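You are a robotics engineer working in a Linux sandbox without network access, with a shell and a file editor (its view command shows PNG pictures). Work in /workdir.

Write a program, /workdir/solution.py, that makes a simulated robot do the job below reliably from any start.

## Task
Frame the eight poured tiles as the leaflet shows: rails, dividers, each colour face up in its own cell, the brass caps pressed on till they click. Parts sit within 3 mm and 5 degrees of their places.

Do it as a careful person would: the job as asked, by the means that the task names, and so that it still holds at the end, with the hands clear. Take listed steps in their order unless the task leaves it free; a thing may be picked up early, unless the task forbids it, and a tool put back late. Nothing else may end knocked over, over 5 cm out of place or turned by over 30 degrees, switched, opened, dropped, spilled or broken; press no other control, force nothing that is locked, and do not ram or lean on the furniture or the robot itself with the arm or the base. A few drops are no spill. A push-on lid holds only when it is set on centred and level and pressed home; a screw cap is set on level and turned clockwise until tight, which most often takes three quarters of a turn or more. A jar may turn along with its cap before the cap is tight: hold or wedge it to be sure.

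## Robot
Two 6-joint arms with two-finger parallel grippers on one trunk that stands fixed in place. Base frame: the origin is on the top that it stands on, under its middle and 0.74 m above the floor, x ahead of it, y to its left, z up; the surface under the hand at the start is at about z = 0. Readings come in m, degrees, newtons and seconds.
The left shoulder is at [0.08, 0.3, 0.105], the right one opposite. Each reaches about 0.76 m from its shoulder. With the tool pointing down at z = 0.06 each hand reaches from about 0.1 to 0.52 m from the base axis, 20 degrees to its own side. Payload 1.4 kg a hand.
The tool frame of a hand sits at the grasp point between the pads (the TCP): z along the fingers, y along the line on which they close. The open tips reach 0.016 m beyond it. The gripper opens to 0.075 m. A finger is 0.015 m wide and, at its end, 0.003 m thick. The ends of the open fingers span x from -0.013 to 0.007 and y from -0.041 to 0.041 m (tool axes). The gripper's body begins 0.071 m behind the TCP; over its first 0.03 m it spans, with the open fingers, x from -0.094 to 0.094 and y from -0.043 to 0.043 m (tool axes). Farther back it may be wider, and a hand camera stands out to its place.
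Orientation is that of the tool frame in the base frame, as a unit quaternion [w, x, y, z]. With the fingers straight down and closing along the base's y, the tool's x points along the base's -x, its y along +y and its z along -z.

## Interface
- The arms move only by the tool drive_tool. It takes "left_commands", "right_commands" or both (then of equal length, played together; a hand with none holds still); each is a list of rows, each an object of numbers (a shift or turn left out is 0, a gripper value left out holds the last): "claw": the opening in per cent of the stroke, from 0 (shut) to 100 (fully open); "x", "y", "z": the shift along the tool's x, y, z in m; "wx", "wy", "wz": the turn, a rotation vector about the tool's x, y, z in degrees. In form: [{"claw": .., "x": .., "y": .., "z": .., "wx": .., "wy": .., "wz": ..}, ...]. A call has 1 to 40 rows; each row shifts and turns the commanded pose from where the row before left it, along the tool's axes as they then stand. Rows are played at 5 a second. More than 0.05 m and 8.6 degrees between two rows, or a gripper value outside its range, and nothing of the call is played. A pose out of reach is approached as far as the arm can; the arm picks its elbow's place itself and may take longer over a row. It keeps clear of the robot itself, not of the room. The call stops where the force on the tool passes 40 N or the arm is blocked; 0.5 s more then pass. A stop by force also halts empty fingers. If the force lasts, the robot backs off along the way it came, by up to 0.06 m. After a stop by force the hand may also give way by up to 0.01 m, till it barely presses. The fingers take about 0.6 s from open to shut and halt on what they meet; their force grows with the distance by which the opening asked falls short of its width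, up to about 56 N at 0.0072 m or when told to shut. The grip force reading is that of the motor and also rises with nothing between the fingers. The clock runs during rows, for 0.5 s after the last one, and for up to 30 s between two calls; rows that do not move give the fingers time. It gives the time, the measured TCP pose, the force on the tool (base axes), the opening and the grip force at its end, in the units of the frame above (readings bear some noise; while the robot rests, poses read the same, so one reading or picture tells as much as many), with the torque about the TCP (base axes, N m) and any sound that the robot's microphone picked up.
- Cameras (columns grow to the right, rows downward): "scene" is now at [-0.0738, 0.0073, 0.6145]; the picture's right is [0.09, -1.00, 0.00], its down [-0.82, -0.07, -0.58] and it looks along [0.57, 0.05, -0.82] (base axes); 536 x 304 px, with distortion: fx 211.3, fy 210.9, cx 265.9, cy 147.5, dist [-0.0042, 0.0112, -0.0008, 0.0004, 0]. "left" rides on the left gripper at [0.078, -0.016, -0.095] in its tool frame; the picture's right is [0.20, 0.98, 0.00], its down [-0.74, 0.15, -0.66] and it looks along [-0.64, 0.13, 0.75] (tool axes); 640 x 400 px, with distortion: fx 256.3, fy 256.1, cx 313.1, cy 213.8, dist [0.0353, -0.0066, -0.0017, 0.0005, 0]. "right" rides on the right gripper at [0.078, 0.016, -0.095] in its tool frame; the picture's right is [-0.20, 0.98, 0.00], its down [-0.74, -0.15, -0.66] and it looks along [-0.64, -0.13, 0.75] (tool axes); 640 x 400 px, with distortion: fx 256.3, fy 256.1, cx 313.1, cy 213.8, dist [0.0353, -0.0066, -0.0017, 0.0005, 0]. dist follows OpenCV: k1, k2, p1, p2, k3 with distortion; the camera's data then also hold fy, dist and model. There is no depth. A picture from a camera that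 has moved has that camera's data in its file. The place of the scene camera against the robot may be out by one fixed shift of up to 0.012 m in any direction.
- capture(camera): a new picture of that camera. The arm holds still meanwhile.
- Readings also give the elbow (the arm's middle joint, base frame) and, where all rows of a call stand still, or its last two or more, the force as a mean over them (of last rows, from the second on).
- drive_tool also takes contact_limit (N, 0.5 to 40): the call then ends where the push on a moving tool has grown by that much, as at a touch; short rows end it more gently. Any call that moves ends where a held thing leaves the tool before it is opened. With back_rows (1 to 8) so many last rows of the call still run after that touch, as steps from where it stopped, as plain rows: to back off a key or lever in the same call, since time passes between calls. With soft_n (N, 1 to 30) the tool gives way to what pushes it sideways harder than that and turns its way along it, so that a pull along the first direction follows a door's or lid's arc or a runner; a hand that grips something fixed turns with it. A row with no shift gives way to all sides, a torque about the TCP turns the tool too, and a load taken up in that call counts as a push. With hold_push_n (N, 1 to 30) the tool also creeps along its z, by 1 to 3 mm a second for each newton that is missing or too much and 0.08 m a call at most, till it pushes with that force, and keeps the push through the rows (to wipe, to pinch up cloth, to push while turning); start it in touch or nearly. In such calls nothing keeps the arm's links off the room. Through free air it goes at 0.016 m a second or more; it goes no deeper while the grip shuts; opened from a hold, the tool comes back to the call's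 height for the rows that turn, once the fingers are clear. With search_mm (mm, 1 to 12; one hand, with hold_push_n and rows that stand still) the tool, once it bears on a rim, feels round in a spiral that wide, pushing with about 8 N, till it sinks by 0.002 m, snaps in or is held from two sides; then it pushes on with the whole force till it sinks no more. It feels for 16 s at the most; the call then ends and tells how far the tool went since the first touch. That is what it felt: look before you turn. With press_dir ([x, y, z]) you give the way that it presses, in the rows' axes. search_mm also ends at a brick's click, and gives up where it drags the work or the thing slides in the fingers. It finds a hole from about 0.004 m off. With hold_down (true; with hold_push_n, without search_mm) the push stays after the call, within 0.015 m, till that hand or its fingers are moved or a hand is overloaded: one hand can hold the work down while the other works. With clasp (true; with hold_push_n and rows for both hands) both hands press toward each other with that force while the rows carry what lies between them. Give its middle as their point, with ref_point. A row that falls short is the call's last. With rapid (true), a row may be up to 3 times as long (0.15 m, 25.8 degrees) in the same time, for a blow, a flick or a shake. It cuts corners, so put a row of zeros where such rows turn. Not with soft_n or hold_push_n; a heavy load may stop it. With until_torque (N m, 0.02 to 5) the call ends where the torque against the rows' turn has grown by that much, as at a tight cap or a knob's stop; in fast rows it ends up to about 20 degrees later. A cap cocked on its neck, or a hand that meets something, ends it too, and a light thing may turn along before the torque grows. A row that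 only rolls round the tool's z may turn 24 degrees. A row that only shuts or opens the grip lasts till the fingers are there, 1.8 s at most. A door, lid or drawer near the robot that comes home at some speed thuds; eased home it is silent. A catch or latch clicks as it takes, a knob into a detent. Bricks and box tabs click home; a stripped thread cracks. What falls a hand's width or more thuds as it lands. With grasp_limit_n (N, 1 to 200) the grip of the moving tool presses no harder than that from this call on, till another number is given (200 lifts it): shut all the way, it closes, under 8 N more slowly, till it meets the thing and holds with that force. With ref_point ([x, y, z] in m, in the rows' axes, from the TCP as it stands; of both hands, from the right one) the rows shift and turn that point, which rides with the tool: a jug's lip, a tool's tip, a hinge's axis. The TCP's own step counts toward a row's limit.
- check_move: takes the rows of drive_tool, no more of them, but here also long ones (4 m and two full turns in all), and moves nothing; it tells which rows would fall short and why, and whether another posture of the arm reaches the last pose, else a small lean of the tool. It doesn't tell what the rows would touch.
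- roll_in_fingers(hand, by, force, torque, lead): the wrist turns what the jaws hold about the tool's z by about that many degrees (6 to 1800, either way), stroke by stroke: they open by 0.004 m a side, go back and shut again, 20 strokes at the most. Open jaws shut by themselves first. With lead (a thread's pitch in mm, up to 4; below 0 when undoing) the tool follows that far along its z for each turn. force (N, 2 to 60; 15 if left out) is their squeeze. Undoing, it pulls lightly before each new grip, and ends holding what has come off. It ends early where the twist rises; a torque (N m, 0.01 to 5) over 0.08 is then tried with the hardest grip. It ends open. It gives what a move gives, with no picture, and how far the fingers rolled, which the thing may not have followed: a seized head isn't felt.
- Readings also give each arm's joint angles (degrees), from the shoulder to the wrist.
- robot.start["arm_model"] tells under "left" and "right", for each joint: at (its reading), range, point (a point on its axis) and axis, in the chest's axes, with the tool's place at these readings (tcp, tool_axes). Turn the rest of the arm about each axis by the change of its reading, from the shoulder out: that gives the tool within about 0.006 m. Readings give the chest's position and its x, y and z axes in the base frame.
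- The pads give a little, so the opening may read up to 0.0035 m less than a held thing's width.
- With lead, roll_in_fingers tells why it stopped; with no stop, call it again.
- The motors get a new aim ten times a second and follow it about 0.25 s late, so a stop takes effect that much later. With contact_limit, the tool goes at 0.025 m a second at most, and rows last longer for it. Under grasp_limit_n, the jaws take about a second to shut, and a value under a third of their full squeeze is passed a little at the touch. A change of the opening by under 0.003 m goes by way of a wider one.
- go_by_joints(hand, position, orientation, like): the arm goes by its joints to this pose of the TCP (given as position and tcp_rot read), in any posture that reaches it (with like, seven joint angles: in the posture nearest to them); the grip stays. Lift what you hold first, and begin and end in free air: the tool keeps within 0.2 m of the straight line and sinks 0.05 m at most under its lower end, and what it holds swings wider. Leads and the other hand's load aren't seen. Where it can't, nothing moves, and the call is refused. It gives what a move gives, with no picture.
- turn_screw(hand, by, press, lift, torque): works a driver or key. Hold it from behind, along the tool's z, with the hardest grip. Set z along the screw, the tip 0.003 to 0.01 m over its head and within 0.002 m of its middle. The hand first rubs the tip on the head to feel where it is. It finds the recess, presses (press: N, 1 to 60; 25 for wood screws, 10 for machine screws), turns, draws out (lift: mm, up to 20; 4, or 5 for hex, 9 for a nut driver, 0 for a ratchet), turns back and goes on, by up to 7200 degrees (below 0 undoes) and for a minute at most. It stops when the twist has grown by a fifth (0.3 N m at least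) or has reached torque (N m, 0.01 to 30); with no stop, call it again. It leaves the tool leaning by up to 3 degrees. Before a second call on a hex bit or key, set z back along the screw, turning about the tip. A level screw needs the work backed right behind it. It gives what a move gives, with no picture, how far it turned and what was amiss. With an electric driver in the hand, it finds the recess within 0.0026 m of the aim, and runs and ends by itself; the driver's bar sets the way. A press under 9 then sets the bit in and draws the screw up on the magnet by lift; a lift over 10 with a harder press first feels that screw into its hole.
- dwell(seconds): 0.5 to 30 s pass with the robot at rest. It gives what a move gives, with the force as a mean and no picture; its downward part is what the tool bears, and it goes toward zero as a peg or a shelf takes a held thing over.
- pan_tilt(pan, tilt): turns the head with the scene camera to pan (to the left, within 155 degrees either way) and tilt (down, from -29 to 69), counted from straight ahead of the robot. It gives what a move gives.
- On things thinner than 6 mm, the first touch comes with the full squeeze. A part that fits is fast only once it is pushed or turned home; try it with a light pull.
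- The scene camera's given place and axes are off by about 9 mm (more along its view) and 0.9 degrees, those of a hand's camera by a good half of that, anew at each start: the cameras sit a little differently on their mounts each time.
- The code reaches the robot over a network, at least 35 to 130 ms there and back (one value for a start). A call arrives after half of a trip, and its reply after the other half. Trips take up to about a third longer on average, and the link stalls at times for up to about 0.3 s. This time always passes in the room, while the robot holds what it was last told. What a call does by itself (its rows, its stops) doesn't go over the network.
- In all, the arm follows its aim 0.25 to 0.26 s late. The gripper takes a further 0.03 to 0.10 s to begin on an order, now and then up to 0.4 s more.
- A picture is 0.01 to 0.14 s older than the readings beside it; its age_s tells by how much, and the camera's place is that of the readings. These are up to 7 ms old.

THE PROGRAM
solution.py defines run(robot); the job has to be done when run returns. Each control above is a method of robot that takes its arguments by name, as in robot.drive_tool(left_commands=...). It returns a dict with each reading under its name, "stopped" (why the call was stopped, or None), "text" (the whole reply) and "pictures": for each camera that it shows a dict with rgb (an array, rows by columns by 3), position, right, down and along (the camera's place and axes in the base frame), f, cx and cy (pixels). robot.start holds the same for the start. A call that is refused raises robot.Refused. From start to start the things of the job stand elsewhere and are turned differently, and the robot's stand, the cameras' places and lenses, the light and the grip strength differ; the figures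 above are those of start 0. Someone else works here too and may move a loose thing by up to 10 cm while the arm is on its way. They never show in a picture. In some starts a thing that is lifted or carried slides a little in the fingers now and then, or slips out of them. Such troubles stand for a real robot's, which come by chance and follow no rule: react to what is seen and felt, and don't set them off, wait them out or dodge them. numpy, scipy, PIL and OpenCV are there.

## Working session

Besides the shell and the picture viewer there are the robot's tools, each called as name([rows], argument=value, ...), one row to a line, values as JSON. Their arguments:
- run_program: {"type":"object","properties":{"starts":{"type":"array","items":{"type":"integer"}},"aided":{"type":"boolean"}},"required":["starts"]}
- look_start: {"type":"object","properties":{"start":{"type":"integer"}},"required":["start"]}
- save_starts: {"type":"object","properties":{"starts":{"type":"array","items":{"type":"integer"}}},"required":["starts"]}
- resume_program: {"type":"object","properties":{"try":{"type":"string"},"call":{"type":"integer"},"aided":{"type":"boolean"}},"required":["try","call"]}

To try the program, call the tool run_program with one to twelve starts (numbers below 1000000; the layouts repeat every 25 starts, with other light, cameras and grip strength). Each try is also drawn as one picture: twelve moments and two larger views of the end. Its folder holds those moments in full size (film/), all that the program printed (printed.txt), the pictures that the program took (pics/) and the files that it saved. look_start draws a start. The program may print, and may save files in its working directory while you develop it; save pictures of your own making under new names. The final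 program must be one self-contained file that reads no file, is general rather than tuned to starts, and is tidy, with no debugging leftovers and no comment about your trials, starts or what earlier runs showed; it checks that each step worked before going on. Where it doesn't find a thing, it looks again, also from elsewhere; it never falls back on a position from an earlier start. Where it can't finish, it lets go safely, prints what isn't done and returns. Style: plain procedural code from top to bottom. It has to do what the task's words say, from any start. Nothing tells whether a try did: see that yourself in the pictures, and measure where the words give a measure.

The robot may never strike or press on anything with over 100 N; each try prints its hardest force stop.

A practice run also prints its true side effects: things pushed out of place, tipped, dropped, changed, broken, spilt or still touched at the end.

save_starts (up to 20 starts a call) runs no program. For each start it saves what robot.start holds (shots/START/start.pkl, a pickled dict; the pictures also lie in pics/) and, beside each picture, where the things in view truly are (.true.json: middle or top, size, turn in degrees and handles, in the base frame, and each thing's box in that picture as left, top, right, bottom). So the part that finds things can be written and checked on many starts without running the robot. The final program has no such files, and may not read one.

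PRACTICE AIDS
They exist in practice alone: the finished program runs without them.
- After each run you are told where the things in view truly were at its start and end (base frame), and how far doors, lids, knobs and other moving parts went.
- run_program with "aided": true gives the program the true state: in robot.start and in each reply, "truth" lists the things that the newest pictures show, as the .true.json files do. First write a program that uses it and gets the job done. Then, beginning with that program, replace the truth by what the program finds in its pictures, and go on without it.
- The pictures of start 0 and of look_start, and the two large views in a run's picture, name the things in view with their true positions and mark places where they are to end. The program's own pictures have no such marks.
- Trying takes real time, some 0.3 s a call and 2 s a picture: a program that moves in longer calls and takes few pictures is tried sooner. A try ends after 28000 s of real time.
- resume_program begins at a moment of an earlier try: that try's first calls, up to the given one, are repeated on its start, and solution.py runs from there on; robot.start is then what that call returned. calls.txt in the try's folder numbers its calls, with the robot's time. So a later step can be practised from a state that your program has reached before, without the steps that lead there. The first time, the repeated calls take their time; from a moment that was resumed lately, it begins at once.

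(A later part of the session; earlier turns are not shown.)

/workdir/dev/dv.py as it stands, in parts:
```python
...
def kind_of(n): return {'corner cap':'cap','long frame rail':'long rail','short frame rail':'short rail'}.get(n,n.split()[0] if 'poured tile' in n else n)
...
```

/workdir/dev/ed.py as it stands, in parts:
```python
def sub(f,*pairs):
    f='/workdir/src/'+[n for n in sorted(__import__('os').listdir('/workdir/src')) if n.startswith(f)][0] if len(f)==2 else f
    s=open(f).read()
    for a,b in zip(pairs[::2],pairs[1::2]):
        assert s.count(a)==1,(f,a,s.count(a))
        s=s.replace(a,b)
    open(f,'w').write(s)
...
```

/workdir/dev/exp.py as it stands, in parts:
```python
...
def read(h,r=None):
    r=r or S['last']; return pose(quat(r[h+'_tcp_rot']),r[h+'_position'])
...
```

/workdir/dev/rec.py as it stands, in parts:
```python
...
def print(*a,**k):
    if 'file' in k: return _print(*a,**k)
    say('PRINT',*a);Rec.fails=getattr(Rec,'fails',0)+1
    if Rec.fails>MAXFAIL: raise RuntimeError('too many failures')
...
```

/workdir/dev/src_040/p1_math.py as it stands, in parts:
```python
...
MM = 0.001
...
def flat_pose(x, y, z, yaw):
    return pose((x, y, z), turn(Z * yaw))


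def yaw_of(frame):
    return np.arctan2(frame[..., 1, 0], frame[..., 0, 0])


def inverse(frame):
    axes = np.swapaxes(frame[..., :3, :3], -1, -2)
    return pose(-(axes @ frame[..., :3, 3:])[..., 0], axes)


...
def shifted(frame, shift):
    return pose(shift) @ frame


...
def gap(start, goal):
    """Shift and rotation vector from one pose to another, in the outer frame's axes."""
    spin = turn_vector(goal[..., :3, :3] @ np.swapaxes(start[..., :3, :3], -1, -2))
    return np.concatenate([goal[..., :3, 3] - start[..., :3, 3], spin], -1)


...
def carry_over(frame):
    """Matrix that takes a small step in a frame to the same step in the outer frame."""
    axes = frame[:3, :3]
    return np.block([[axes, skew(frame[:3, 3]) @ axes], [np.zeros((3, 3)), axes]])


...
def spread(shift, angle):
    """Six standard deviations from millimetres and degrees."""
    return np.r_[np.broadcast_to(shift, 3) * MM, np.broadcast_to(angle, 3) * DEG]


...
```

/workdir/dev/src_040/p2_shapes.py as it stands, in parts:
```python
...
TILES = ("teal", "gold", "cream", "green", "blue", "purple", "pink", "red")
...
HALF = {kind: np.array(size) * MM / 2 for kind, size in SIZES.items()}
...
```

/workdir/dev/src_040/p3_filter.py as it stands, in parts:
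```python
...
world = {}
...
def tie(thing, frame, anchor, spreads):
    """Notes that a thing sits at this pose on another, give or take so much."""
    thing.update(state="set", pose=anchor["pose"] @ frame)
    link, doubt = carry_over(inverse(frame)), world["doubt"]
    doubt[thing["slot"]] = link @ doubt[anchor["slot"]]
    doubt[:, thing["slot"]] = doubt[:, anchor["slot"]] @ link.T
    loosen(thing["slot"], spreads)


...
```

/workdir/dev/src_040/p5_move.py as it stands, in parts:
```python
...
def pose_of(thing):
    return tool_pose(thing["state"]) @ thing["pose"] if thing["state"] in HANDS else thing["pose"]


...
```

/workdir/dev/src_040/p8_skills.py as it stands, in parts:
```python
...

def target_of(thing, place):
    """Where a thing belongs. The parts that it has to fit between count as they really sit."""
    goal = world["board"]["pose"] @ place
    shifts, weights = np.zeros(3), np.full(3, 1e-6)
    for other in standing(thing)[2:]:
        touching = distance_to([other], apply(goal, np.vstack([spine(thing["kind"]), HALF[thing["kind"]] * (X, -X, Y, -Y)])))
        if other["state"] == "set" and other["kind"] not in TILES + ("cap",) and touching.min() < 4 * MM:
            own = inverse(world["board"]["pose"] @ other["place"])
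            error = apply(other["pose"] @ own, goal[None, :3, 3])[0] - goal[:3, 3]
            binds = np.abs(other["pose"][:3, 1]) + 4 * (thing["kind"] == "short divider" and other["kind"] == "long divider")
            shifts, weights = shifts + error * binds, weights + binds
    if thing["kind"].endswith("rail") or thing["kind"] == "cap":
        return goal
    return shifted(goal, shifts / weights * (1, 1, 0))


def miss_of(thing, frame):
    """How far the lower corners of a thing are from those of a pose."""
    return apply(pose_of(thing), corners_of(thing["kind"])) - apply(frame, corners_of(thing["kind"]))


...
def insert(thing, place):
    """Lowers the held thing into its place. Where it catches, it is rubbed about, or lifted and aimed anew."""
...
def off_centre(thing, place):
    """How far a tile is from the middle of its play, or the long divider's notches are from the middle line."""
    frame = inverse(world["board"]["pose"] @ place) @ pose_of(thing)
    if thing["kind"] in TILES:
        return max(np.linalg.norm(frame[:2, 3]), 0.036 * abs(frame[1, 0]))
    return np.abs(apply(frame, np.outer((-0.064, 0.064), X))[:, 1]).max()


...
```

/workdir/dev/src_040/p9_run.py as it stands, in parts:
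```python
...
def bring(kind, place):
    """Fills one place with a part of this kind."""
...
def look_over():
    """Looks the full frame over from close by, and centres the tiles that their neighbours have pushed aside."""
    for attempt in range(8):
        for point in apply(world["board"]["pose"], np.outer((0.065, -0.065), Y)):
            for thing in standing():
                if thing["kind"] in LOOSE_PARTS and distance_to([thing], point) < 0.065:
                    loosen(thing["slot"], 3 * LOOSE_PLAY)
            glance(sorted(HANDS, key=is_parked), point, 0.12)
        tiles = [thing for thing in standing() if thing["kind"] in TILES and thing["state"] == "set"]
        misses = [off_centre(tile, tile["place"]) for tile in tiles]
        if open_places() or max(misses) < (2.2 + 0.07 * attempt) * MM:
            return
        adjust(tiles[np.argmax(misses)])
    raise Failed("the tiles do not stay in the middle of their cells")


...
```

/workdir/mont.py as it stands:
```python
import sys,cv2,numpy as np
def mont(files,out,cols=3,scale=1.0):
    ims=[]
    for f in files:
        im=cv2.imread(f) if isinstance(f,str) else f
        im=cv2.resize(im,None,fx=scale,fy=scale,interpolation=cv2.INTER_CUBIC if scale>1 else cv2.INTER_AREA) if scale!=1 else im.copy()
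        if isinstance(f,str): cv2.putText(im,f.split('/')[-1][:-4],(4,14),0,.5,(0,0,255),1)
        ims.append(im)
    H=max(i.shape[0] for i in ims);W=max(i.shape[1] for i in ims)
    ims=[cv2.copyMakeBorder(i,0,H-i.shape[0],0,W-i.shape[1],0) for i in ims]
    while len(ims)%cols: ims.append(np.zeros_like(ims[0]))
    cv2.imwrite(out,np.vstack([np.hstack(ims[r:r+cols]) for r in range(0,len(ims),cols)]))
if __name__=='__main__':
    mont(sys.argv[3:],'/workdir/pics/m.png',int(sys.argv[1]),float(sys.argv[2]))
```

```bash
cd /workdir; cat > /tmp/fin.py <<'E'
import sys,glob,pickle
sys.path.insert(0,'/workdir')
exec(open('/workdir/dev/dv.py').read())
EA,EB=[],[]
for d in sorted(glob.glob('/workdir/runs/'+sys.argv[1]+'*')):
    v=sorted(glob.glob(d+'/view_*.pkl'))[-2:]
    if not v: continue
    T={}
    for f in v:
        a,w=pickle.load(open(f,'rb'))
        for t in a['truth']: T[tuple(t['centre'])]=t
    T=list(T.values())
    R=[t['centre'] for t in T if 'rail' in t['name']]
    if len(R)!=4: print(d,'rails',len(R));continue
    c=np.mean(R,0)
    B=w['things'][1]['pose'];N=w['things'][0]['pose']
    off=lambda t:((inverse(B)@t['pose'])[:2,3]-t['place'][:2,3])*1000
    rails=[t for t in w['things'] if t['kind'].endswith('rail')];caps=[t for t in w['things'] if t['kind']=='cap']
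    rm=np.mean([off(t) for t in rails],0);cm=np.mean([off(t) for t in caps],0)
    tr,ea=[],[]
    for t in w['things']:
        if t['kind'] in TILES:
            x=[x for x in T if kind_of(x['name'])==t['kind']][0]
            tr.append((np.array(x['centre'])-c)[:2]*1000-t['place'][:2,3]*1000);ea.append(off(t))
    tr,ea=np.array(tr),np.array(ea)
    EA+=list(ea-tr);EB+=list(ea-rm-tr)
    print(d[-3:],'rails',rm,'caps',cm,'nest',(inverse(B)@N)[:3,3]*1000,'err vs board',(ea-tr).mean(0),'vs rails',(ea-rm-tr).mean(0),'true',np.linalg.norm(tr,axis=1).round(1))
print(np.sqrt((np.array(EA)**2).mean(0)),np.sqrt((np.array(EB)**2).mean(0)))
E
export OPENBLAS_NUM_THREADS=1; python3 /tmp/fin.py 040
```

```text
281 rails [1.51 0.14] caps [1.66 0.19] nest [ 1.09 -0.26 -3.26] err vs board [1.83 0.3 ] vs rails [0.32 0.16] true [0.6 1.3 1.5 1.7 2.5 1.5 1.5 0.9]
282 rails [-0.26  0.39] caps [0.38 0.52] nest [-1.05  1.17 -3.29] err vs board [-0.05  0.64] vs rails [0.22 0.26] true [1.6 0.7 1.6 0.7 1.6 0.7 1.6 0.7]
283 rails [-0.08 -0.49] caps [ 0.44 -0.35] nest [-0.4  -0.06 -3.24] err vs board [ 0.02 -0.35] vs rails [0.1  0.13] true [1.8 2.3 1.8 0.9 1.5 1.3 1.5 1.3]
284 rails [1.12 0.73] caps [1.92 1.01] nest [ 1.51  0.65 -3.23] err vs board [1.73 0.82] vs rails [0.61 0.08] true [1.5 1.3 0.8 0.4 2.9 2.2 1.5 1.5]
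285 rails [-0.52  0.27] caps [0.18 0.57] nest [ 0.   -0.48 -3.3 ] err vs board [-0.16  0.02] vs rails [ 0.36 -0.24] true [0.9 0.6 0.6 1.7 1.3 1.3 0.6 0.9]
286 rails [0.07 0.6 ] caps [0.32 0.53] nest [-0.12  0.09 -3.28] err vs board [0.67 0.38] vs rails [ 0.6  -0.22] true [0.6 0.6 0.6 0.6 1.7 2.3 1.3 2. ]
287 rails [ 0.92 -0.32] caps [ 1.24 -0.18] nest [ 0.42  0.43 -3.27] err vs board [ 1.37 -0.31] vs rails [0.45 0.01] true [2.8 1.7 2.3 0.6 1.8 1.8 2.3 0.9]
288 rails [0.76 0.99] caps [1.1  1.08] nest [ 0.66  0.24 -3.29] err vs board [1.15 0.93] vs rails [ 0.4  -0.06] true [0.6 1.8 1.8 2.3 0.9 0.6 1.7 1.5]
289 rails [-0.51 -0.56] caps [ 0.1  -0.34] nest [-0.05  0.39 -3.27] err vs board [-0.24 -0.6 ] vs rails [ 0.27 -0.03] true [0.8 2.8 1.5 0.8 1.9 1.9 1.5 0.8]
290 rails [0.16 0.22] caps [0.6  0.49] nest [-0.7   0.19 -3.3 ] err vs board [0.34 0.06] vs rails [ 0.18 -0.16] true [0.8 1.3 0.8 1.5 1.1 0.8 1.5 1.3]
291 rails [0.85 0.87] caps [1.21 1.09] nest [ 1.06  0.67 -3.3 ] err vs board [1.26 0.6 ] vs rails [ 0.42 -0.27] true [3.  2.5 1.6 2.  2.  2.4 2.5 1.6]
292 rails [-0.25 -0.52] caps [ 0.09 -0.26] nest [ 0.15 -0.14 -3.28] err vs board [-0.05 -0.91] vs rails [ 0.2  -0.39] true [1.5 1.8 2.2 2.2 1.1 1.1 1.8 0.8]
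[1.06 0.71] [0.53 0.47]
```

```bash
cd /workdir; cat > /tmp/dr.py <<'E'
import sys,glob,pickle
sys.path.insert(0,'/workdir')
exec(open('/workdir/dev/dv.py').read())
for s in (281,284,287,288,291,282):
    out=[];o2=[];o3=[]
    for f in sorted(glob.glob(f'/workdir/runs/040_start{s}/state_*bring.pkl'))+glob.glob(f'/workdir/runs/040_start{s}/state_*end.pkl'):
        n,w=pickle.load(open(f,'rb'))
        B=w['things'][1]['pose']
        off=lambda t:((inverse(B)@t['pose'])[:2,3]-t['place'][:2,3])*1000
        rails=[t for t in w['things'] if t['kind'].endswith('rail') and t['state']=='set'];caps=[t for t in w['things'] if t['kind']=='cap' and t['state']=='set']
        if len(rails)==4: out.append(np.mean([off(t) for t in rails],0)[0])
        if len(caps)==4:
            o2.append(np.mean([off(t) for t in caps],0)[0])
            seen,meant=[np.array([t[k][:2,3] for t in rails+caps])@(1,1j) for k in('pose','place')]
            o3.append(np.degrees(np.angle((seen-seen.mean())@meant.conj())-yaw_of(B)))
    print(s,'rails x',np.round(out,1));print('    caps x ',np.round(o2,1));print('    yaw',np.round(o3,2))
    print('   ',[off(t).round(1).tolist() for t in rails+caps])
E
export OPENBLAS_NUM_THREADS=1; python3 /tmp/dr.py; python3 -c "
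import json;j=json.load(open('/workdir/shots/0/pics/000_scene.true.json'));j=j if isinstance(j,list) else j['things'];print([t['name'] for t in j])"; grep -n 'world\["board"\]' src/*.py | cut -c1-170
```

```text
281 rails x [0.4 0.4 0.3 0.4 0.4 0.4 0.3 0.6 0.6 0.6 0.6 0.6 0.5 0.4 0.4 0.6 0.8 1.5]
    caps x  [0.4 0.4 0.2 0.6 0.9 0.9 0.9 0.9 0.9 0.5 0.6 0.8 1.  1.7]
    yaw [ 0.03  0.03  0.02 -0.05  0.06  0.05  0.07  0.07  0.06 -0.01 -0.02 -0.02 -0.04  0.07]
    [[1.9, 0.4], [0.7, 0.3], [1.6, 1.0], [1.9, -1.1], [1.6, 0.6], [2.1, -0.0], [1.7, -0.4], [1.4, 0.6]]
284 rails x [ 0.3  0.2  0.1  0.2  0.3  0.3  0.3  0.1 -0.2 -0.3 -0.4 -0.4 -0.1  0.1  0.2  0.1  1.1  1.   1.   1.1]
    caps x  [0.3 0.3 0.3 0.5 0.5 0.6 0.4 0.4 0.6 0.7 0.7 0.7 1.8 1.8 1.8 2. ]
    yaw [0.08 0.08 0.05 0.02 0.08 0.16 0.15 0.17 0.14 0.1  0.09 0.09 0.03 0.06 0.04 0.13]
    [[1.6, 0.5], [0.7, 0.5], [1.5, -0.0], [0.8, 2.0], [1.5, 1.4], [2.3, 0.3], [2.4, 0.8], [1.7, 1.6]]
287 rails x [ 0.1  0.1 -0.   0.  -0.  -0.2 -0.4 -0.5 -0.7 -0.4 -0.1  0.1  0.1  0.2  0.4  0.8  0.9]
    caps x  [ 0.4  0.4  0.3  0.2  0.2 -0.   0.2  0.2  0.5  0.8  1.   1.1  1.2]
    yaw [ 0.03 -0.01  0.01 -0.   -0.02  0.   -0.03 -0.01  0.06  0.03  0.04  0.02  0.01]
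    [[1.2, -0.2], [0.2, -0.4], [1.3, 0.4], [1.1, -1.1], [1.0, -0.2], [1.2, 0.4], [1.3, -0.4], [1.5, -0.5]]
288 rails x [ 0.3  0.2  0.  -0.   0.1  0.   0.   0.   0.   0.2  0.1 -0.   0.2  0.3  0.6  0.6  0.8  0.8]
    caps x  [0.5 0.3 0.4 0.3 0.5 0.4 0.4 0.3 0.2 0.2 0.7 0.7 0.9 1.1]
    yaw [-0.04 -0.03 -0.03 -0.01 -0.03 -0.05 -0.04 -0.01 -0.02 -0.05 -0.14 -0.16 -0.08 -0.  ]
    [[1.2, 1.4], [0.1, 0.8], [0.8, -0.2], [1.0, 1.9], [0.7, 1.1], [1.1, 1.4], [1.2, 1.3], [1.4, 0.6]]
291 rails x [-0.2 -0.3 -0.3  0.3  0.7  0.3  0.1  0.1  0.   0.1  0.1  0.1  0.2  0.3  0.4  0.5  0.8  0.8]
    caps x  [1.  0.8 0.8 0.7 0.7 0.8 0.8 0.8 0.9 0.7 0.9 0.9 1.1 1.2]
    yaw [-0.11 -0.16 -0.11 -0.09 -0.07 -0.1  -0.1  -0.06 -0.04 -0.06 -0.05 -0.05  0.03  0.08]
    [[0.2, 0.6], [1.0, 1.3], [0.5, 1.8], [1.6, -0.2], [1.4, 0.8], [1.3, 1.2], [1.1, 1.0], [1.1, 1.3]]
282 rails x [-0.4 -0.6 -0.7 -0.7 -0.6 -0.6 -0.7 -0.8 -0.5 -0.7 -0.6 -0.6 -0.5 -0.6 -0.4 -0.4 -0.4 -0.3]
    caps x  [ 0.2  0.1  0.1 -0.   0.   0.   0.2  0.2  0.1  0.2  0.5  0.4  0.4]
    yaw [ 0.11  0.09  0.04  0.02  0.07  0.11  0.05  0.03  0.01  0.01  0.02 -0.02  0.01]
    [[0.4, 0.6], [-0.7, -0.1], [-0.5, -0.7], [-0.3, 1.7], [0.9, -0.3], [0.0, 0.3], [0.4, 0.8], [0.1, 1.3]]
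['long frame rail', 'short frame rail', 'long frame rail', 'short frame rail', 'long divider', 'short divider', 'short divider', 'short divider', 'teal poured tile', 'gold poured tile', 'cream poured tile', 'green poured tile', 'blue poured tile', 'purple poured tile', 'pink poured tile', 'red poured tile']
src/p3_filter.py:73:    board, links = world["board"], np.zeros((len(world["doubt"]), 6))
src/p4_find.py:208:    nest, board = world["nest"], world["board"]
src/p5_move.py:31:    pegs = [{"kind": "peg", "pose": world["board"]["pose"] @ pose(place)} for place in PEGS]
src/p7_plan.py:135:    boards = world["board"]["pose"] @ np.array([seat(x, y, HALF[kind][2] / MM, yaw) for x in (-25, 0, 25)
src/p7_plan.py:138:    inside = (np.abs(apply(inverse(world["board"]["pose"]), points)[..., :2]) < (0.055, 0.135)).all((1, 2))
src/p7_plan.py:153:        sets = ways_to_hold(hand, kind, world["board"]["pose"] @ place, tools, (ENTRY[kind] + 4) * MM, others)
src/p7_plan.py:207:            costs += ways_to_hold(hand, kind, world["board"]["pose"] @ place, tools, (ENTRY[kind] + 4) * MM, others).min(1)
src/p8_skills.py:174:    goal = world["board"]["pose"] @ place
src/p8_skills.py:179:            own = inverse(world["board"]["pose"] @ other["place"])
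src/p8_skills.py:223:    return world["board"]["pose"][:3, :3] @ np.sign(place[:3, 3] * (1, 1, 0))
src/p8_skills.py:262:    crossing = (world["board"]["pose"] @ place)[None, :3, 3]
src/p8_skills.py:306:    frame = inverse(world["board"]["pose"] @ place) @ pose_of(thing)
src/p8_skills.py:317:        glide(thing["state"], shifted(world["board"]["pose"] @ place, Z * MM) @ inverse(thing["pose"]))
src/p8_skills.py:353:    tie(thing, place, world["board"], spread((0.7, 0.7, 0.2), (0.2, 0.1, 0.03 / HALF[thing["kind"]][0])))
src/p8_skills.py:364:        misses = np.abs(miss_of(thing, world["board"]["pose"] @ place))
src/p9_run.py:79:        for point in apply(world["board"]["pose"], np.outer((0.065, -0.065), Y)):
```

```bash
cd /workdir; grep -c ADJUST runs/040*/log.txt | tr '\n' ' '; echo; cat > /tmp/e.py <<'E'
exec(open('/workdir/dev/ed.py').read())
sub('p8','''def target_of(thing, place):
    """Where a thing belongs. The parts that it has to fit between count as they really sit."""
    goal = world["board"]["pose"] @ place
''','''def on_board(place):
    """The pose of a place on the board. Once rails and caps hide the board's edges, they tell better where it is."""
    board = world["board"]["pose"]
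    ring = [thing for thing in world["things"] if thing["kind"].endswith(("rail", "cap")) and thing["state"] == "set"]
    if len(ring) < 8:
        return board @ place
    seen, meant = [np.array([thing[key][:2, 3] for thing in ring]) @ (1, 1j) for key in ("pose", "place")]
    return flat_pose(seen.mean().real, seen.mean().imag, board[2, 3], np.angle(seen @ meant.conj())) @ place


def target_of(thing, place):
    """Where a thing belongs. The parts that it has to fit between count as they really sit."""
    goal = on_board(place)
''',
'own = inverse(world["board"]["pose"] @ other["place"])','own = inverse(on_board(other["place"]))',
'crossing = (world["board"]["pose"] @ place)[None, :3, 3]','crossing = on_board(place)[None, :3, 3]',
'frame = inverse(world["board"]["pose"] @ place) @ pose_of(thing)','frame = inverse(on_board(place)) @ pose_of(thing)',
'shifted(world["board"]["pose"] @ place, Z * MM)','shifted(on_board(place), Z * MM)',
'miss_of(thing, world["board"]["pose"] @ place))','miss_of(thing, on_board(place)))',
'''    tie(thing, place, world["board"], spread((0.7, 0.7, 0.2), (0.2, 0.1, 0.03 / HALF[thing["kind"]][0])))
''','''    tie(thing, on_board(place), world["board"], spread((0.7, 0.7, 0.2), (0.2, 0.1, 0.03 / HALF[thing["kind"]][0])))
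''')
sub('p3','''    """Notes that a thing sits at this pose on another, give or take so much."""
    thing.update(state="set", pose=anchor["pose"] @ frame)
    link, doubt = carry_over(inverse(frame)), world["doubt"]
''','''    """Notes that a thing sits on another at this pose, give or take so much."""
    thing.update(state="set", pose=frame)
    link, doubt = carry_over(inverse(frame) @ anchor["pose"]), world["doubt"]
''')
sub('p9','(2.2 + 0.07 * attempt)','(2 + 0.09 * attempt)')
E
python3 /tmp/e.py; grep -n "tie(" src/*.py; sed -n 200,235p src/p4_find.py; grep -n "STEPS" -A14 src/p2_shapes.py | head -50
```

```text
runs/040_start281/log.txt:4 runs/040_start282/log.txt:1 runs/040_start283/log.txt:0 runs/040_start284/log.txt:4 runs/040_start285/log.txt:1 runs/040_start286/log.txt:0 runs/040_start287/log.txt:0 runs/040_start288/log.txt:0 runs/040_start289/log.txt:2 runs/040_start290/log.txt:0 runs/040_start291/log.txt:0 runs/040_start292/log.txt:0 
src/p3_filter.py:62:def tie(thing, frame, anchor, spreads):
src/p4_find.py:220:    tie(board, in_nest, nest, BOARD_PLAY)
src/p4_find.py:225:    tie(board, in_nest, nest, BOARD_PLAY)
src/p8_skills.py:363:    tie(thing, on_board(place), world["board"], spread((0.7, 0.7, 0.2), (0.2, 0.1, 0.03 / HALF[thing["kind"]][0])))
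                lay(lost(kind)[0], fitted, 6, 0.003 / HALF[kind][0] / DEG)


def find_board(view):
    """Finds the nest with the board in it, trying errors of the camera along its view.

    From then on the nest is the fixed point of the filter.
    """
    nest, board = world["nest"], world["board"]
    nest["state"] = board["state"] = "lost"
    found = []
    for depth in np.arange(-45, 61, 15) * MM:
        world["head"]["errors"] = np.r_[Z * depth, 0, 0, 0]
        found += [(score, depth, frame) for score, frame in spot(view, "nest", np.array([0.0, 0.8, -0.8, 0.8]))]
    score, depth, frame = max(found, key=lambda entry: entry[0], default=(0, 0, 0))
    world["head"]["errors"] = np.r_[Z * depth, 0, 0, 0]
    if score < 0.3:
        return False
    lay(nest, frame @ flat_pose(0, 0, 0, np.pi * (frame[0, 0] < 0)), 20, 3)
    in_nest = pose(Z * (BOARD_TOP - HALF["board"][2] - HALF["nest"][2]))
    tie(board, in_nest, nest, BOARD_PLAY)
    if not study(view):
        return False
    nest["state"] = "set"
    forget(nest["slot"], spread(0.02, 0.01))
    tie(board, in_nest, nest, BOARD_PLAY)
    return True


def find_fixtures(view):
    """Seeks the card rack and the leaflet beside the nest. One whose edges don't fit is left to the map."""
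    doubt, scenes = np.diag(spread((6, 15, 0.1), (0.1, 0.1, 1)) ** 2), [scene_of(view)]
    for kind, place in FIXTURES.items():
        fits = [fit_alone(scenes, SHAPES[kind], world["nest"]["pose"] @ pose(place + Y * shift), doubt, stages_for(view) * 2)
                for shift in np.arange(-72, 73, 12) * MM]
        frame, samples, share = max(fits, key=lambda fit: fit[2])
```

```bash
cd /workdir; sed -i 's/    tie(board, in_nest, nest, BOARD_PLAY)/    tie(board, nest["pose"] @ in_nest, nest, BOARD_PLAY)/' src/p4_find.py; python3 build.py; cat > /tmp/t.py <<'E'
import sys,glob,pickle
exec(open('/workdir/dev/dv.py').read())
for s in (281,284,287,291):
    n,w=pickle.load(open(glob.glob(f'/workdir/runs/040_start{s}/state_*end.pkl')[0],'rb'));world.update(w)
    print(s,gap(world['board']['pose'],on_board(np.eye(4)))/spread(1,1),[round(off_centre(t,t['place'])*1000,1) for t in world['things'] if t['kind'] in TILES+('long divider',)])
E
export OPENBLAS_NUM_THREADS=1; python3 /tmp/t.py; cat src/p1_math.py src/p2_shapes.py
```

```text
2328 lines, longest 131
281 [ 1.61  0.16  0.   -0.01  0.04  0.07] [np.float64(0.8), np.float64(0.9), np.float64(1.5), np.float64(1.4), np.float64(1.1), np.float64(2.0), np.float64(1.4), np.float64(1.0), np.float64(0.8)]
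284 [ 1.54  0.87  0.   -0.03  0.05  0.13] [np.float64(0.2), np.float64(0.9), np.float64(1.5), np.float64(0.6), np.float64(0.7), np.float64(2.6), np.float64(1.3), np.float64(1.1), np.float64(1.9)]
287 [ 1.09 -0.24  0.   -0.03  0.03  0.01] [np.float64(1.7), np.float64(2.8), np.float64(1.6), np.float64(2.1), np.float64(0.8), np.float64(1.9), np.float64(1.1), np.float64(1.9), np.float64(0.5)]
291 [ 1.01  0.98  0.   -0.03  0.04  0.08] [np.float64(1.7), np.float64(2.8), np.float64(2.2), np.float64(1.8), np.float64(2.9), np.float64(1.8), np.float64(2.6), np.float64(2.2), np.float64(2.1)]
"""Frames eight poured tiles with a two-armed robot.

One Kalman filter holds the poses of all parts and the errors of both arms. Every picture corrects it by
fitting the edges of the known shapes. Parts are picked and set in the leaflet's order, and each step is
checked in a picture. Lengths are in metres unless they are multiplied by MM.
"""
import itertools

import cv2
import numpy as np
from scipy.spatial import ConvexHull
from scipy.spatial.transform import Rotation

MM = 0.001
DEG = np.pi / 180
HANDS = ("left", "right")
X, Y, Z = np.eye(3)
DOWN = np.diag([-1.0, 1.0, -1.0])


class Failed(Exception):
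    """A step did not work."""


# ---------------------------------------------------------------- poses (all take stacks as well)

def skew(v):
    return np.cross(np.eye(3), np.asarray(v, float)[..., None, :])


def turn(vector):
    """Rotation matrix of a rotation vector."""
    k = skew(vector)
    angle = np.linalg.norm(vector, axis=-1)[..., None, None]
    return np.eye(3) + np.sinc(angle / np.pi) * k + 0.5 * np.sinc(angle / (2 * np.pi)) ** 2 * k @ k


def turn_vector(matrix):
    return Rotation.from_matrix(matrix.reshape(-1, 3, 3)).as_rotvec().reshape(matrix.shape[:-1])


def pose(place=(0, 0, 0), axes=np.eye(3)):
    result = np.zeros(np.broadcast_shapes(np.shape(place)[:-1], axes.shape[:-2]) + (4, 4))
    result[..., :3, :3], result[..., :3, 3], result[..., 3, 3] = axes, place, 1
    return result


def flat_pose(x, y, z, yaw):
    return pose((x, y, z), turn(Z * yaw))


def yaw_of(frame):
    return np.arctan2(frame[..., 1, 0], frame[..., 0, 0])


def inverse(frame):
    axes = np.swapaxes(frame[..., :3, :3], -1, -2)
    return pose(-(axes @ frame[..., :3, 3:])[..., 0], axes)


def apply(frame, points):
    return points @ np.swapaxes(frame[..., :3, :3], -1, -2) + frame[..., None, :3, 3]


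def shifted(frame, shift):
    return pose(shift) @ frame


def step(six):
    """Pose of a small shift and rotation vector."""
    return pose(six[..., :3], turn(six[..., 3:]))


def gap(start, goal):
    """Shift and rotation vector from one pose to another, in the outer frame's axes."""
    spin = turn_vector(goal[..., :3, :3] @ np.swapaxes(start[..., :3, :3], -1, -2))
    return np.concatenate([goal[..., :3, 3] - start[..., :3, 3], spin], -1)


def moved(frame, six):
    return pose(frame[..., :3, 3] + six[..., :3], turn(six[..., 3:]) @ frame[..., :3, :3])


def carry_over(frame):
    """Matrix that takes a small step in a frame to the same step in the outer frame."""
    axes = frame[:3, :3]
    return np.block([[axes, skew(frame[:3, 3]) @ axes], [np.zeros((3, 3)), axes]])


def squared_up(axes):
    return Rotation.from_matrix(np.array(axes, float)).as_matrix()


def ramp(value, low, high):
    return np.clip((value - low) / (high - low), 0, 1)


def spread(shift, angle):
    """Six standard deviations from millimetres and degrees."""
    return np.r_[np.broadcast_to(shift, 3) * MM, np.broadcast_to(angle, 3) * DEG]


def is_near(one, other, shift, angle):
    """Whether two poses are within so many millimetres and degrees along each axis."""
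    return (np.abs(gap(one, other)) < spread(shift, angle)).all(-1)


# ---------------------------------------------------------------- arms

JOINTS = [0, 1, 3, 4, 5, 6]
LINK_MASSES = np.array([0.1, 1.4, 1.0, 0.45, 0.4, 0.7])
# An arm that is stretched farther reads its own friction as a large force.
LEAST_ELBOW = 30 * DEG
# An arm's errors: joint offsets, sag of four joints, the base, the tool, and a rest that varies with place.
REST_SPREAD = spread((0.8, 0.8, 1.0), 0.15)
ERROR_SPREAD = np.r_[[2.5 * DEG] * 6, [0.3 * DEG] * 4, spread((12, 12, 8), 1.0), spread(4, 1.0), REST_SPREAD]


def make_arm(start, hand):
    model = start["arm_model"][hand]
    chest = np.array(start["chest position"])
    axes = np.array(model["axis"])[JOINTS]
    return {
        "hand": hand,
        "at": np.radians(model["at"])[JOINTS],
        "range": np.radians(model["range"])[JOINTS],
        "points": np.array(model["point"])[JOINTS] + chest,
        "axes": axes / np.linalg.norm(axes, axis=1, keepdims=True),
        "tool": pose(model["tcp"] + chest, squared_up(np.transpose(model["tool_axes"]))),
        "errors": np.zeros(len(ERROR_SPREAD)),
        "awkward": [],
    }


def chain(arm, joints):
    """The tool's pose as read, and each joint's point and axis."""
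    turns = turn(arm["axes"] * (joints - arm["at"])[..., None])
    links = pose(arm["points"] - (turns @ arm["points"][..., None])[..., 0], turns)
    for i in range(1, 6):
        links[..., i, :, :] = links[..., i - 1, :, :] @ links[..., i, :, :]
    points = (links[..., :3, :3] @ arm["points"][..., None])[..., 0] + links[..., :3, 3]
    return links[..., 5, :, :] @ arm["tool"], points, (links[..., :3, :3] @ arm["axes"][..., None])[..., 0]


def jacobian(tool, points, axes):
    return np.swapaxes(np.concatenate([np.cross(axes, tool[..., None, :3, 3] - points), axes], -1), -1, -2)


def gravity_torques(tool, points, axes):
    middles = (points[..., 1:4, :] + points[..., 2:5, :]) / 2
    centres = np.concatenate([points[..., 1:2, :], middles, points[..., 5:, :],
                              apply(tool, np.array([[-0.043, 0, -0.09]]))], -2)
    moments = np.cumsum((centres * LINK_MASSES[:, None])[..., ::-1, :], -2)[..., ::-1, :]
    levers = moments - points * np.cumsum(LINK_MASSES[::-1])[::-1, None]
    return (np.cross(levers, -9.81 * Z) * axes).sum(-1)


def true_chain(arm, joints):
    """Like chain, but the tool is where the estimated errors put it."""
    errors = arm["errors"]
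    bent = joints + errors[:6]
    bent[..., 1:5] += errors[6:10] * gravity_torques(*chain(arm, joints))[..., 1:5]
    tool, points, axes = chain(arm, bent)
    base = step(errors[10:16])
    return moved(base @ tool @ step(errors[16:22]), errors[22:]), apply(base, points), axes @ base[:3, :3].T


def error_effects(arm, joints):
    """Step of the tool, in its own axes, for each of the arm's errors."""
    tool, points, axes = true_chain(arm, joints)
    local = carry_over(pose(axes=tool[:3, :3].T))
    swing = local @ jacobian(tool, points, axes)
    sag = (swing * gravity_torques(tool, points, axes))[:, 1:5]
    return np.hstack([swing, sag, carry_over(inverse(tool)), np.eye(6), local])


def first_guess(arm, goal):
    wrist = apply(goal, np.array([[-0.043, 0, -0.131]]))[..., 0, :] - arm["points"][0]
    bearing = np.arctan2(wrist[..., 1], wrist[..., 0])
    roll = (bearing - np.arctan2(-goal[..., 0, 1], goal[..., 1, 1]) + np.pi) % (2 * np.pi) - np.pi
    joints = np.zeros(bearing.shape + (6,)) + (0, 0.6, 1.2, 1.0, np.pi / 2, 0)
    joints[..., [0, 5]] = np.stack([bearing, roll], -1) * np.sign(arm["axes"][0, 2])
    return joints


def solve(arm, goal, guess=None, model=true_chain):
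    """Joint angles for a tool pose, and the angle that is left to the nearest limit (below 0: no way)."""
    joints = first_guess(arm, goal) if guess is None else np.zeros(goal.shape[:-2] + (6,)) + guess
    weights = np.array([1, 1, 1, 0.2, 0.2, 0.2])
    for _ in range(12):
        state = model(arm, joints)
        miss = gap(state[0], goal) * weights
        if np.abs(miss).max() < 2e-5:
            break
        slope = np.swapaxes(jacobian(*state), -1, -2) * weights
        change = np.linalg.solve(slope @ np.swapaxes(slope, -1, -2) + 1e-5 * np.eye(6), slope @ miss[..., None])
        joints = joints + change[..., 0] / np.maximum(1, 2 * np.abs(change).max(-2))
    room = np.minimum(joints - arm["range"][:, 0], arm["range"][:, 1] - joints).min(-1)
    room = np.minimum(room, (joints[..., 2] - LEAST_ELBOW) / 3)
    return joints, np.where(np.abs(miss).max(-1) < 5e-4, room, -1.0)


# ---------------------------------------------------------------- shapes (in millimetres)

# Colours as they look once the picture is scaled so that the table has its own colour.
TABLE = np.array([205.0, 180.0, 135.0])
COLOURS = {
    "grey": (120, 122, 121), "wood": (240, 220, 155), "peg": (190, 130, 72), "brown": (108, 82, 62),
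    "white": (250, 250, 238), "brass": (190, 140, 30), "bore": (85, 55, 10), "black": (45, 42, 38),
    "teal": (47, 170, 174), "gold": (238, 175, 62), "cream": (252, 242, 195), "green": (136, 212, 47),
    "blue": (70, 90, 182), "purple": (108, 58, 145), "pink": (255, 130, 178), "red": (212, 56, 53),
}
SIDE_LIGHT = np.array([0.55, 0.49, 0.42])
TILES = ("teal", "gold", "cream", "green", "blue", "purple", "pink", "red")
SIZES = {"nest": (182, 310, 11.4), "board": (160, 288, 8), "long rail": (288, 22, 12), "short rail": (160, 22, 12),
         "cap": (16, 16, 13), "long divider": (243, 12, 10), "short divider": (115, 12, 10)}
SIZES.update({colour: (50, 50, 20) for colour in TILES})
HALF = {kind: np.array(size) * MM / 2 for kind, size in SIZES.items()}
PARTS = list(SIZES)[2:]
HALF.update(peg=np.array([4, 4, 10]) * MM, rack=np.array([107, 80, 69]) * MM, leaflet=np.array([80, 210, 133]) * MM)
# A part that has tumbled counts as a kind of its own, with a level frame: its name with one of these endings.
STANCES = ("", " on its side", " upside down")
BOARD_TOP = 13 * MM
RAIL_BEVEL = (0.38, 0.38, 0.67)
HOLE = 4.7
# Pixels by which light and blur may make a whole body look fatter or thinner.
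GROWTH = 0.6


def solid(corners, colour, side_light=SIDE_LIGHT):
    """A convex solid with its faces, their colours, and sample points along its edges."""
    corners = np.array(corners, float) * MM
    planes = ConvexHull(corners).equations
    planes = planes[np.unique(np.round(planes, 5) + 0.0, axis=0, return_index=True)[1]]
    lies_on = np.abs(corners @ planes[:, :3].T + planes[:, 3]) < 1e-7
    edges = []
    for i, j in itertools.combinations(range(len(corners)), 2):
        faces = planes[lies_on[i] & lies_on[j], :3]
        if len(faces) >= 2:
            span = corners[j] - corners[i]
            count = max(1, round(np.linalg.norm(span) / (1.5 * MM)))
            edges += [np.r_[corners[i] + span * (k + 0.5) / count, span / count, faces[0], faces[1]]
                      for k in range(count)]
    colours = np.where(planes[:, 2:3] > 0.5, 1.0, side_light) * COLOURS[colour]
    return {"corners": corners, "planes": planes, "edges": np.array(edges), "colour": colour, "colours": colours}


def block(colour, xs, ys, zs, side_light=SIDE_LIGHT):
    return solid(list(itertools.product(xs, ys, zs)), colour, side_light)


def turned(colour, x, y, rings):
    angles = np.arange(12) * np.pi / 6
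    return solid([(x + 1.02 * r * np.cos(a), y + 1.02 * r * np.sin(a), z) for r, z in rings for a in angles], colour)


def bevelled(colour, half, bevel):
    return solid([np.multiply(signs, half - np.multiply(bevel, 1 - axis))
                  for signs in itertools.product((-1, 1), repeat=3) for axis in (X, Y, Z)], colour)


def lap(middle, zs):
    """The thin end of a rail with its hole."""
    part = block("brown", middle + np.sign(middle) * np.array([-11.5, 11]), (-11, 11), zs)
    rims = turned("brown", middle, 0, [(HOLE, z) for z in zs])["edges"] * ((1,) * 6 + (-1, -1, 1) * 2)
    return part | {"hole": middle * MM, "edges": np.vstack([part["edges"], rims[rims[:, 5] == 0]])}


def finger(side, pad, shift=0.0):
    """The solids of one finger, from its tip up, grown by pad."""
    rings = [[(x, side * (y + shift), z) for x in (7 + pad, back - pad) for y in (inner - pad, outer + pad)]
             for z, back, inner, outer in ((16 + pad, -5.5, 0.4, 3.1), (-10.2, -27.5, 1, 7.6),
                                           (-46.1, -61.9, 3.9, 22.5), (-62.6, -98.5, 5.4, 51))]
    return [solid(lower + upper, "black") for lower, upper in zip(rings, rings[1:])]


def upright(kind):
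    return kind.removesuffix(STANCES[1]).removesuffix(STANCES[2])


def is_bar(kind):
    return upright(kind).endswith(("rail", "divider"))


def tipped(kind, angle):
    """The turn by which a part goes from one stance toward the next."""
    return turn((X if is_bar(kind) else Y) * angle * DEG)


def stance_turn(kind):
    """The pose of the upright part in the frame of a stance."""
    return pose(axes=tipped(kind, 90 * STANCES.index(kind.removeprefix(upright(kind)))))


def make_shapes():
    shapes = {colour: [bevelled(colour, (25, 25, 10), 0.8)] for colour in TILES}
    walls = [((-90.9, -80.7), (-155.1, 155.1)), ((80.7, 90.9), (30, 155.1)), ((80.7, 90.9), (-155.1, -30)),
             ((-80.7, 80.7), (144.7, 155.1)), ((-80.7, 80.7), (-155.1, -144.7))]
    shapes["nest"] = [block("grey", xs, ys, (-5.7, 5.7)) for xs, ys in walls]
    shapes["nest"] += [block("black", (-80.7, 80.7), (-144.7, 144.7), (-5.7, -0.7)),
                       block("grey", (80.7, 90.9), (-30, 30), (-5.7, -0.7))]
    shapes["board"] = [block("wood", (-80, 80), (-144, 144), (-4, 4), 0.45 * SIDE_LIGHT),
                       block("brass", (80, 103), (-12, 12), (-4, -2))]
    shapes["board"] += [turned("peg", x, y, ((3.9, 4), (3.9, 22.5), (3, 24))) for x in (-69, 69) for y in (-133, 133)]
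    shapes["long rail"] = [bevelled("brown", (121.7, 11, 6), RAIL_BEVEL), lap(-133, (-6, 0)), lap(133, (-6, 0))]
    shapes["short rail"] = [bevelled("brown", (57.6, 11, 6), RAIL_BEVEL), lap(-69, (0, 6)), lap(69, (0, 6))]
    shapes["long divider"] = [block("white", (-121.5, 121.5), (-6, 6), (-5, 0))]
    shapes["long divider"] += [block("white", (x - 25.5, x + 25.5), (-6, 6), (0, 5)) for x in (-96, -32, 32, 96)]
    shapes["short divider"] = [block("white", (-57.5, 57.5), (-6, 6), (0, 5))]
    shapes["short divider"] += [block("white", (x - 25.5, x + 25.5), (-6, 6), (-5, 0)) for x in (-32, 32)]
    shapes["cap"] = [turned("brass", 0, 0, ((8, -6.5), (8, 2.5), (6, 5.3), (2.5, 6.5))),
                     turned("bore", 0, 0, ((4.3, -6.55), (4.3, -6.45)))]
    sheet = [(x + 0.577 * z, y, z) for x in (0, 3) for y in (-210, 210) for z in (-127, 133)]
    shapes["leaflet"] = [solid(sheet, "white", 0.85)]
    shapes["rack"] = [block("peg", (-60, 60), (-78, 78), (-69, -61))]
    for y in (-60, -20, 20, 60):
        shapes["rack"] += [block("white", (-105, 105), (y - 2, y + 2), (-61, 69), 0.62),
                           block("peg", (-50, 50), (y - 10, y + 10), (-61, -31))]
    for kind in [part + stance for part in PARTS for stance in STANCES[1:]]:
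        shapes[kind] = [solid(apply(stance_turn(kind), part["corners"]) / MM, part["colour"])
                        for part in shapes[upright(kind)]]
        HALF[kind] = np.abs(stance_turn(kind)[:3, :3] @ HALF[upright(kind)])
    return shapes


SHAPES = make_shapes()
FINGER_MASKS = {side: finger(side, 0.8) for side in (-1, 1)}
PALM_MASK = [block("black", (-95, 9), (-90, 90), (-100, -64.5))]


# ---------------------------------------------------------------- pictures

def to_pixels(view, rays):
    k1, k2, p1, p2, k3 = view["dist"]
    x, y = rays[..., 0], rays[..., 1]
    square = np.minimum(x * x + y * y, 4)
    scale = 1 + square * (k1 + square * (k2 + square * k3))
    return np.stack([view["f"] * (x * scale + 2 * p1 * x * y + p2 * (square + 2 * x * x)) + view["cx"],
                     view["fy"] * (y * scale + p1 * (square + 2 * y * y) + 2 * p2 * x * y) + view["cy"]], -1)


def to_rays(view, pixels):
    lens = np.array([[view["f"], 0, view["cx"]], [0, view["fy"], view["cy"]], [0, 0, 1]])
    return cv2.undistortPoints(np.array(pixels, float).reshape(-1, 1, 2), lens, np.array(view["dist"])).reshape(-1, 2)


def project(view, points):
    """Pixels of points in the camera's frame; those behind it land far outside the picture."""
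    depth = points[..., 2:]
    return np.where(depth > 0.01, to_pixels(view, points[..., :2] / np.maximum(depth, 0.01)), -1e4)


def sample(image, pixels, outside=cv2.BORDER_CONSTANT):
    pixels = pixels.astype(np.float32)
    return cv2.remap(image, pixels[..., 0], pixels[..., 1], cv2.INTER_LINEAR, borderMode=outside)


def cast(rays, bodies):
    """Depth, colour and body number along camera rays.

    A body is (solids, pose in the camera, use). Its use is true if its edges are to be matched, False if it is
    only background, and None if it masks the picture.
    """
    rays = np.c_[rays, np.ones(len(rays))].astype(np.float32)
    depth, colour, owner = np.full(len(rays), 9.0), np.tile(TABLE, (len(rays), 1)), np.full(len(rays), -1)
    for number, (solids, frame, _) in enumerate(bodies):
        for part in solids:
            corners = apply(frame, part["corners"])
            if corners[:, 2].min() > 0.01:
                flat = corners[:, :2] / corners[:, 2:]
                (left, top), (right, bottom) = flat.min(0), flat.max(0)
                near = np.flatnonzero((rays[:, 0] > left) & (rays[:, 0] < right)
                                      & (rays[:, 1] > top) & (rays[:, 1] < bottom))
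            else:
                near = np.arange(len(rays) * (corners[:, 2].max() > 0.01))
            normals = part["planes"][:, :3] @ frame[:3, :3].T
            heights = part["planes"][:, 3] - normals @ frame[:3, 3]
            front = heights > 0
            if not len(near) or not front.any():
                continue
            nearness = (normals / -heights[:, None]).astype(np.float32) @ rays[near].T
            entry, behind = nearness[front].min(0), nearness[~front].max(0)
            paint = part["colours"][front][nearness[front].argmin(0)]
            if "hole" in part:
                ends = apply(inverse(frame), rays[near] / np.maximum([entry, behind], 0.1)[..., None])
                enters, leaves = np.hypot(ends[..., 0] - part["hole"], ends[..., 1]) < HOLE * MM
                entry, paint[enters] = np.where(enters, 1.001 * behind * ~leaves, entry), part["colours"].min(0)
            hit = entry > np.maximum(behind, 1 / depth[near])
            depth[near[hit]], colour[near[hit]], owner[near[hit]] = 1 / entry[hit], paint[hit], number
    return depth, colour, owner


def edge_samples(view, bodies, spacing):
    """Visible points on the bodies' edges: place in the camera's frame, normal in the picture, body number."""
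    height, width = view["image"].shape[:2]
    found = [np.zeros((0, 6))]
    for number, (solids, frame, use) in enumerate(bodies):
        if not use:
            continue
        edges = np.vstack([part["edges"] for part in solids])
        points, spans = apply(frame, edges[:, :3]), edges[:, 3:6] @ frame[:3, :3].T
        eye = inverse(frame)[:3, 3] - edges[:, :3]
        first, second = (eye * edges[:, 6:9]).sum(1) > 0, (eye * edges[:, 9:]).sum(1) > 0
        depth = np.maximum(points[:, 2:], 0.01)
        along = (spans[:, :2] - points[:, :2] / depth * spans[:, 2:]) / depth
        length = np.linalg.norm(along, axis=1) + 1e-12
        pixels = project(view, points)
        keep = (first != second) | first & ((edges[:, 6:9] * edges[:, 9:]).sum(1) < 0.75)
        keep &= (points[:, 2] > 0.03) & (pixels > 3).all(1) & (pixels < (width - 4, height - 4)).all(1)
        keep &= np.arange(len(edges)) * 0.618034 % 1 < length * view["f"] / spacing
        found.append(np.c_[points, -along[:, 1] / length, along[:, 0] / length, np.full(len(edges), number)][keep])
    found = np.vstack(found)
    return found[cast(found[:, :2] / found[:, 2:3], bodies)[0] > found[:, 2] - 0.4 * MM]


def match_edges(view, bodies, reach, scale):
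    """Edge samples (with the way out of their body), how many pixels off each is found, and how alike it looks.

    The hand's shadow changes colours, so close to it a lone edge may also match any sharp edge, as second best.
    """
    samples = edge_samples(view, bodies, (3 if view["camera"] == "scene" else 5) * scale)
    rays, normals = samples[:, :2] / samples[:, 2:3], samples[:, 3:5] * scale / view["f"]
    half, span = 5, int(np.ceil(reach / scale)) + 1
    across = np.arange(-half, half)[:, None] + 0.5
    _, colours, owners = cast((rays[:, None] + across * normals[:, None]).reshape(-1, 2), bodies)
    steps = np.diff(colours.reshape(-1, 2 * half, 3), axis=1)
    masks, owners = np.array([use is None for _, _, use in bodies] + [False]), owners.reshape(-1, 2 * half)
    samples = np.c_[samples, (owners[:, [0, -1]] == samples[:, 5:]) @ (1, -1)]
    heights = np.linalg.norm(steps, axis=2)
    lone = ((heights[:, 1:-1] > 20).sum(1) == 1) & (samples[:, 2] < 0.2)
    keep = (heights[:, half - 1] > 20) & ~masks[owners].any(1)
    if not keep.any():
        return samples[keep], np.zeros(0), np.zeros(0)
    samples, rays, normals = samples[keep], rays[keep], normals[keep]
    taps = np.arange(1 - half, half)
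    blur = np.exp(-0.5 * ((taps[:, None] - taps) / 1.1) ** 2) / (1.1 * 2.5066)
    wanted, plain, window = blur @ steps[keep], blur[half - 1], np.exp(-0.5 * (taps / 3) ** 2)

    image = view["image"] if scale == 1 else cv2.GaussianBlur(view["image"], (0, 0), 0.6 * scale)
    lines = rays[:, None] + (np.arange(-half - span, half + span)[:, None] + 0.5) * normals[:, None]
    sideways = (normals[:, ::-1] * (-1.2, 1.2))[:, None]
    profile = sum(sample(image, to_pixels(view, lines + k * sideways), cv2.BORDER_REPLICATE) for k in (-1, 0, 1)) / 3
    seen = np.lib.stride_tricks.sliding_window_view(np.diff(profile, axis=1), len(taps), axis=1)
    seen_power = np.einsum("nsci,i->ns", seen * seen, window) + 1e-3
    wanted_power, plain_power = np.einsum("nic,i->n", wanted * wanted, window)[:, None], plain ** 2 @ window
    cross, sharp = np.einsum("nsci,nic->ns", seen, wanted * window[:, None]), np.linalg.norm(seen @ (plain * window), axis=2)
    likeness = np.hstack([
        cross / (2 * np.sqrt(seen_power * wanted_power)) + cross / (seen_power + wanted_power),
        0.75 * sharp / np.sqrt(seen_power * plain_power) * ramp(sharp / plain_power, 6, 22) * lone[keep, None]])
    cross, offsets = np.hstack([cross, sharp]), np.tile(np.arange(-span, span + 1), 2)
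    peaks = (cross >= np.roll(cross, 1, 1)) & (cross >= np.roll(cross, -1, 1)) & (np.abs(offsets) < span)
    likeness = np.where(peaks, likeness, -1)
    best, rows = (likeness - 0.15 * (offsets / span) ** 2).argmax(1), np.arange(len(samples))
    before, peak, after = cross[rows, best - 1], cross[rows, best], cross[rows, best + 1]
    fraction = np.clip(0.5 * (before - after) / np.minimum(before - 2 * peak + after, -1e-6), -0.5, 0.5)
    return samples, (offsets[best] + fraction) * scale, likeness[rows, best]


def edge_slopes(view, samples, frame):
    """Pixels that each sample moves for a small step of its body in the body's own axes."""
    rays = samples[:, :2] / samples[:, 2:3]
    slopes = np.c_[samples[:, 3:5], -(samples[:, 3:5] * rays).sum(1)] * view["f"] / samples[:, 2:3] @ frame[:3, :3]
    return np.c_[slopes, np.cross(apply(inverse(frame), samples[:, :3]), slopes)]


def weigh(samples, slopes, likeness, misses, scale):
    """Weighted slopes for a fit that lets each body grow or shrink a little."""
    weights = np.clip((likeness - 0.35) / 0.4, 0, 1) / (1.5 * scale * (1 + misses ** 2)) ** 2
    growth = (samples[:, 5] == np.unique(samples[:, 5])[:, None]) * samples[:, 6]
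    weighted = slopes.T * weights
    return weighted - weighted @ growth.T / (growth ** 2 @ weights + GROWTH ** -2) @ (growth * weights)


def given_pose(picture):
    return pose(picture["position"], squared_up(np.transpose([picture["right"], picture["down"], picture["along"]])))


def tolerances(view, samples):
    """Pixels by which each edge sample may be off and still agree."""
    return 1 + 0.4 * MM * view["f"] / samples[:, 2]


def is_crosswise(slopes):
    """Which edge samples tell where a body lies along its length."""
    return np.abs(slopes[:, 0]) > 0.4 * np.linalg.norm(slopes[:, :3], axis=1)


def fit_alone(scenes, solids, frame, doubt, stages, stress=1):
    """Fits one body with the cameras fixed. Gives its pose, its edge samples and the share of them that agree.

    A scene is a view, the pose in its camera of the space that the body is in, and the other bodies in the view.
    Crosswise edges count stress times.
    """
    firmness, offset = np.linalg.inv(doubt), np.zeros(6)
    for reach, scale in stages:
        matches = []
        for view, outer, others in scenes:
            own = outer @ frame @ step(offset)
            bodies = [(solids, own, True)] + [(shape, place, use and False) for shape, place, use in others]
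            samples, misses, likeness = match_edges(view, bodies, reach, scale)
            matches.append((samples, misses, likeness, edge_slopes(view, samples, own), tolerances(view, samples)))
        samples, misses, likeness, slopes, sizes = map(np.concatenate, zip(*matches))
        change = np.zeros(6)
        for width in np.geomspace(reach, 0.5 * scale + 0.1 * reach, 8):
            weighted = weigh(samples, slopes, likeness, (misses - slopes @ change) / (width * sizes), scale)
            change = np.linalg.solve(weighted @ slopes + firmness, weighted @ misses - firmness @ offset)
        offset = offset + change
    agree = (likeness > 0.45) & (np.abs(misses - slopes @ change) < sizes)
    counts = np.where(is_crosswise(slopes), stress, 1)
    return frame @ step(offset), counts.sum(), counts @ agree / max(counts.sum(), 1)


def find_mount(view, nominal, opening):
    """The camera's pose in the tool's frame, from the outline of the open fingers; None if they are not seen."""
    tips = [part for side in (-1, 1) for part in finger(side, 0, opening / MM / 2)[:2]]
    outline = np.zeros(view["image"].shape[:2], np.uint8)
    for part in tips:
        pixels = project(view, apply(inverse(nominal), part["corners"]))
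        cv2.fillConvexPoly(outline, cv2.convexHull(pixels.astype(np.int32)), 1)
    dark = (view["image"].max(2) < 85) & (np.ptp(view["image"], axis=2) < 30)
    overlap = cv2.matchTemplate(dark[110:290, 130:500].astype(np.float32) - 0.5,
                                outline[150:250, 170:460].astype(np.float32) - 0.5, cv2.TM_CCORR)
    row, column = np.unravel_index(overlap.argmax(), overlap.shape)
    tool = shifted(inverse(nominal), np.array([column - 40, row - 40, 0]) * 0.12 / view["f"])
    for stages in (((16, 2), (10, 2)), ((6, 1), (3, 1), (2, 1))):
        palm = PALM_MASK, tool @ pose(Z * 0.0195), None
        tool, count, share = fit_alone([(view, np.eye(4), [palm])], tips, tool, np.diag(spread(8, 0.3) ** 2), stages)
    return inverse(tool) if count > 30 and share > 0.7 else None
```

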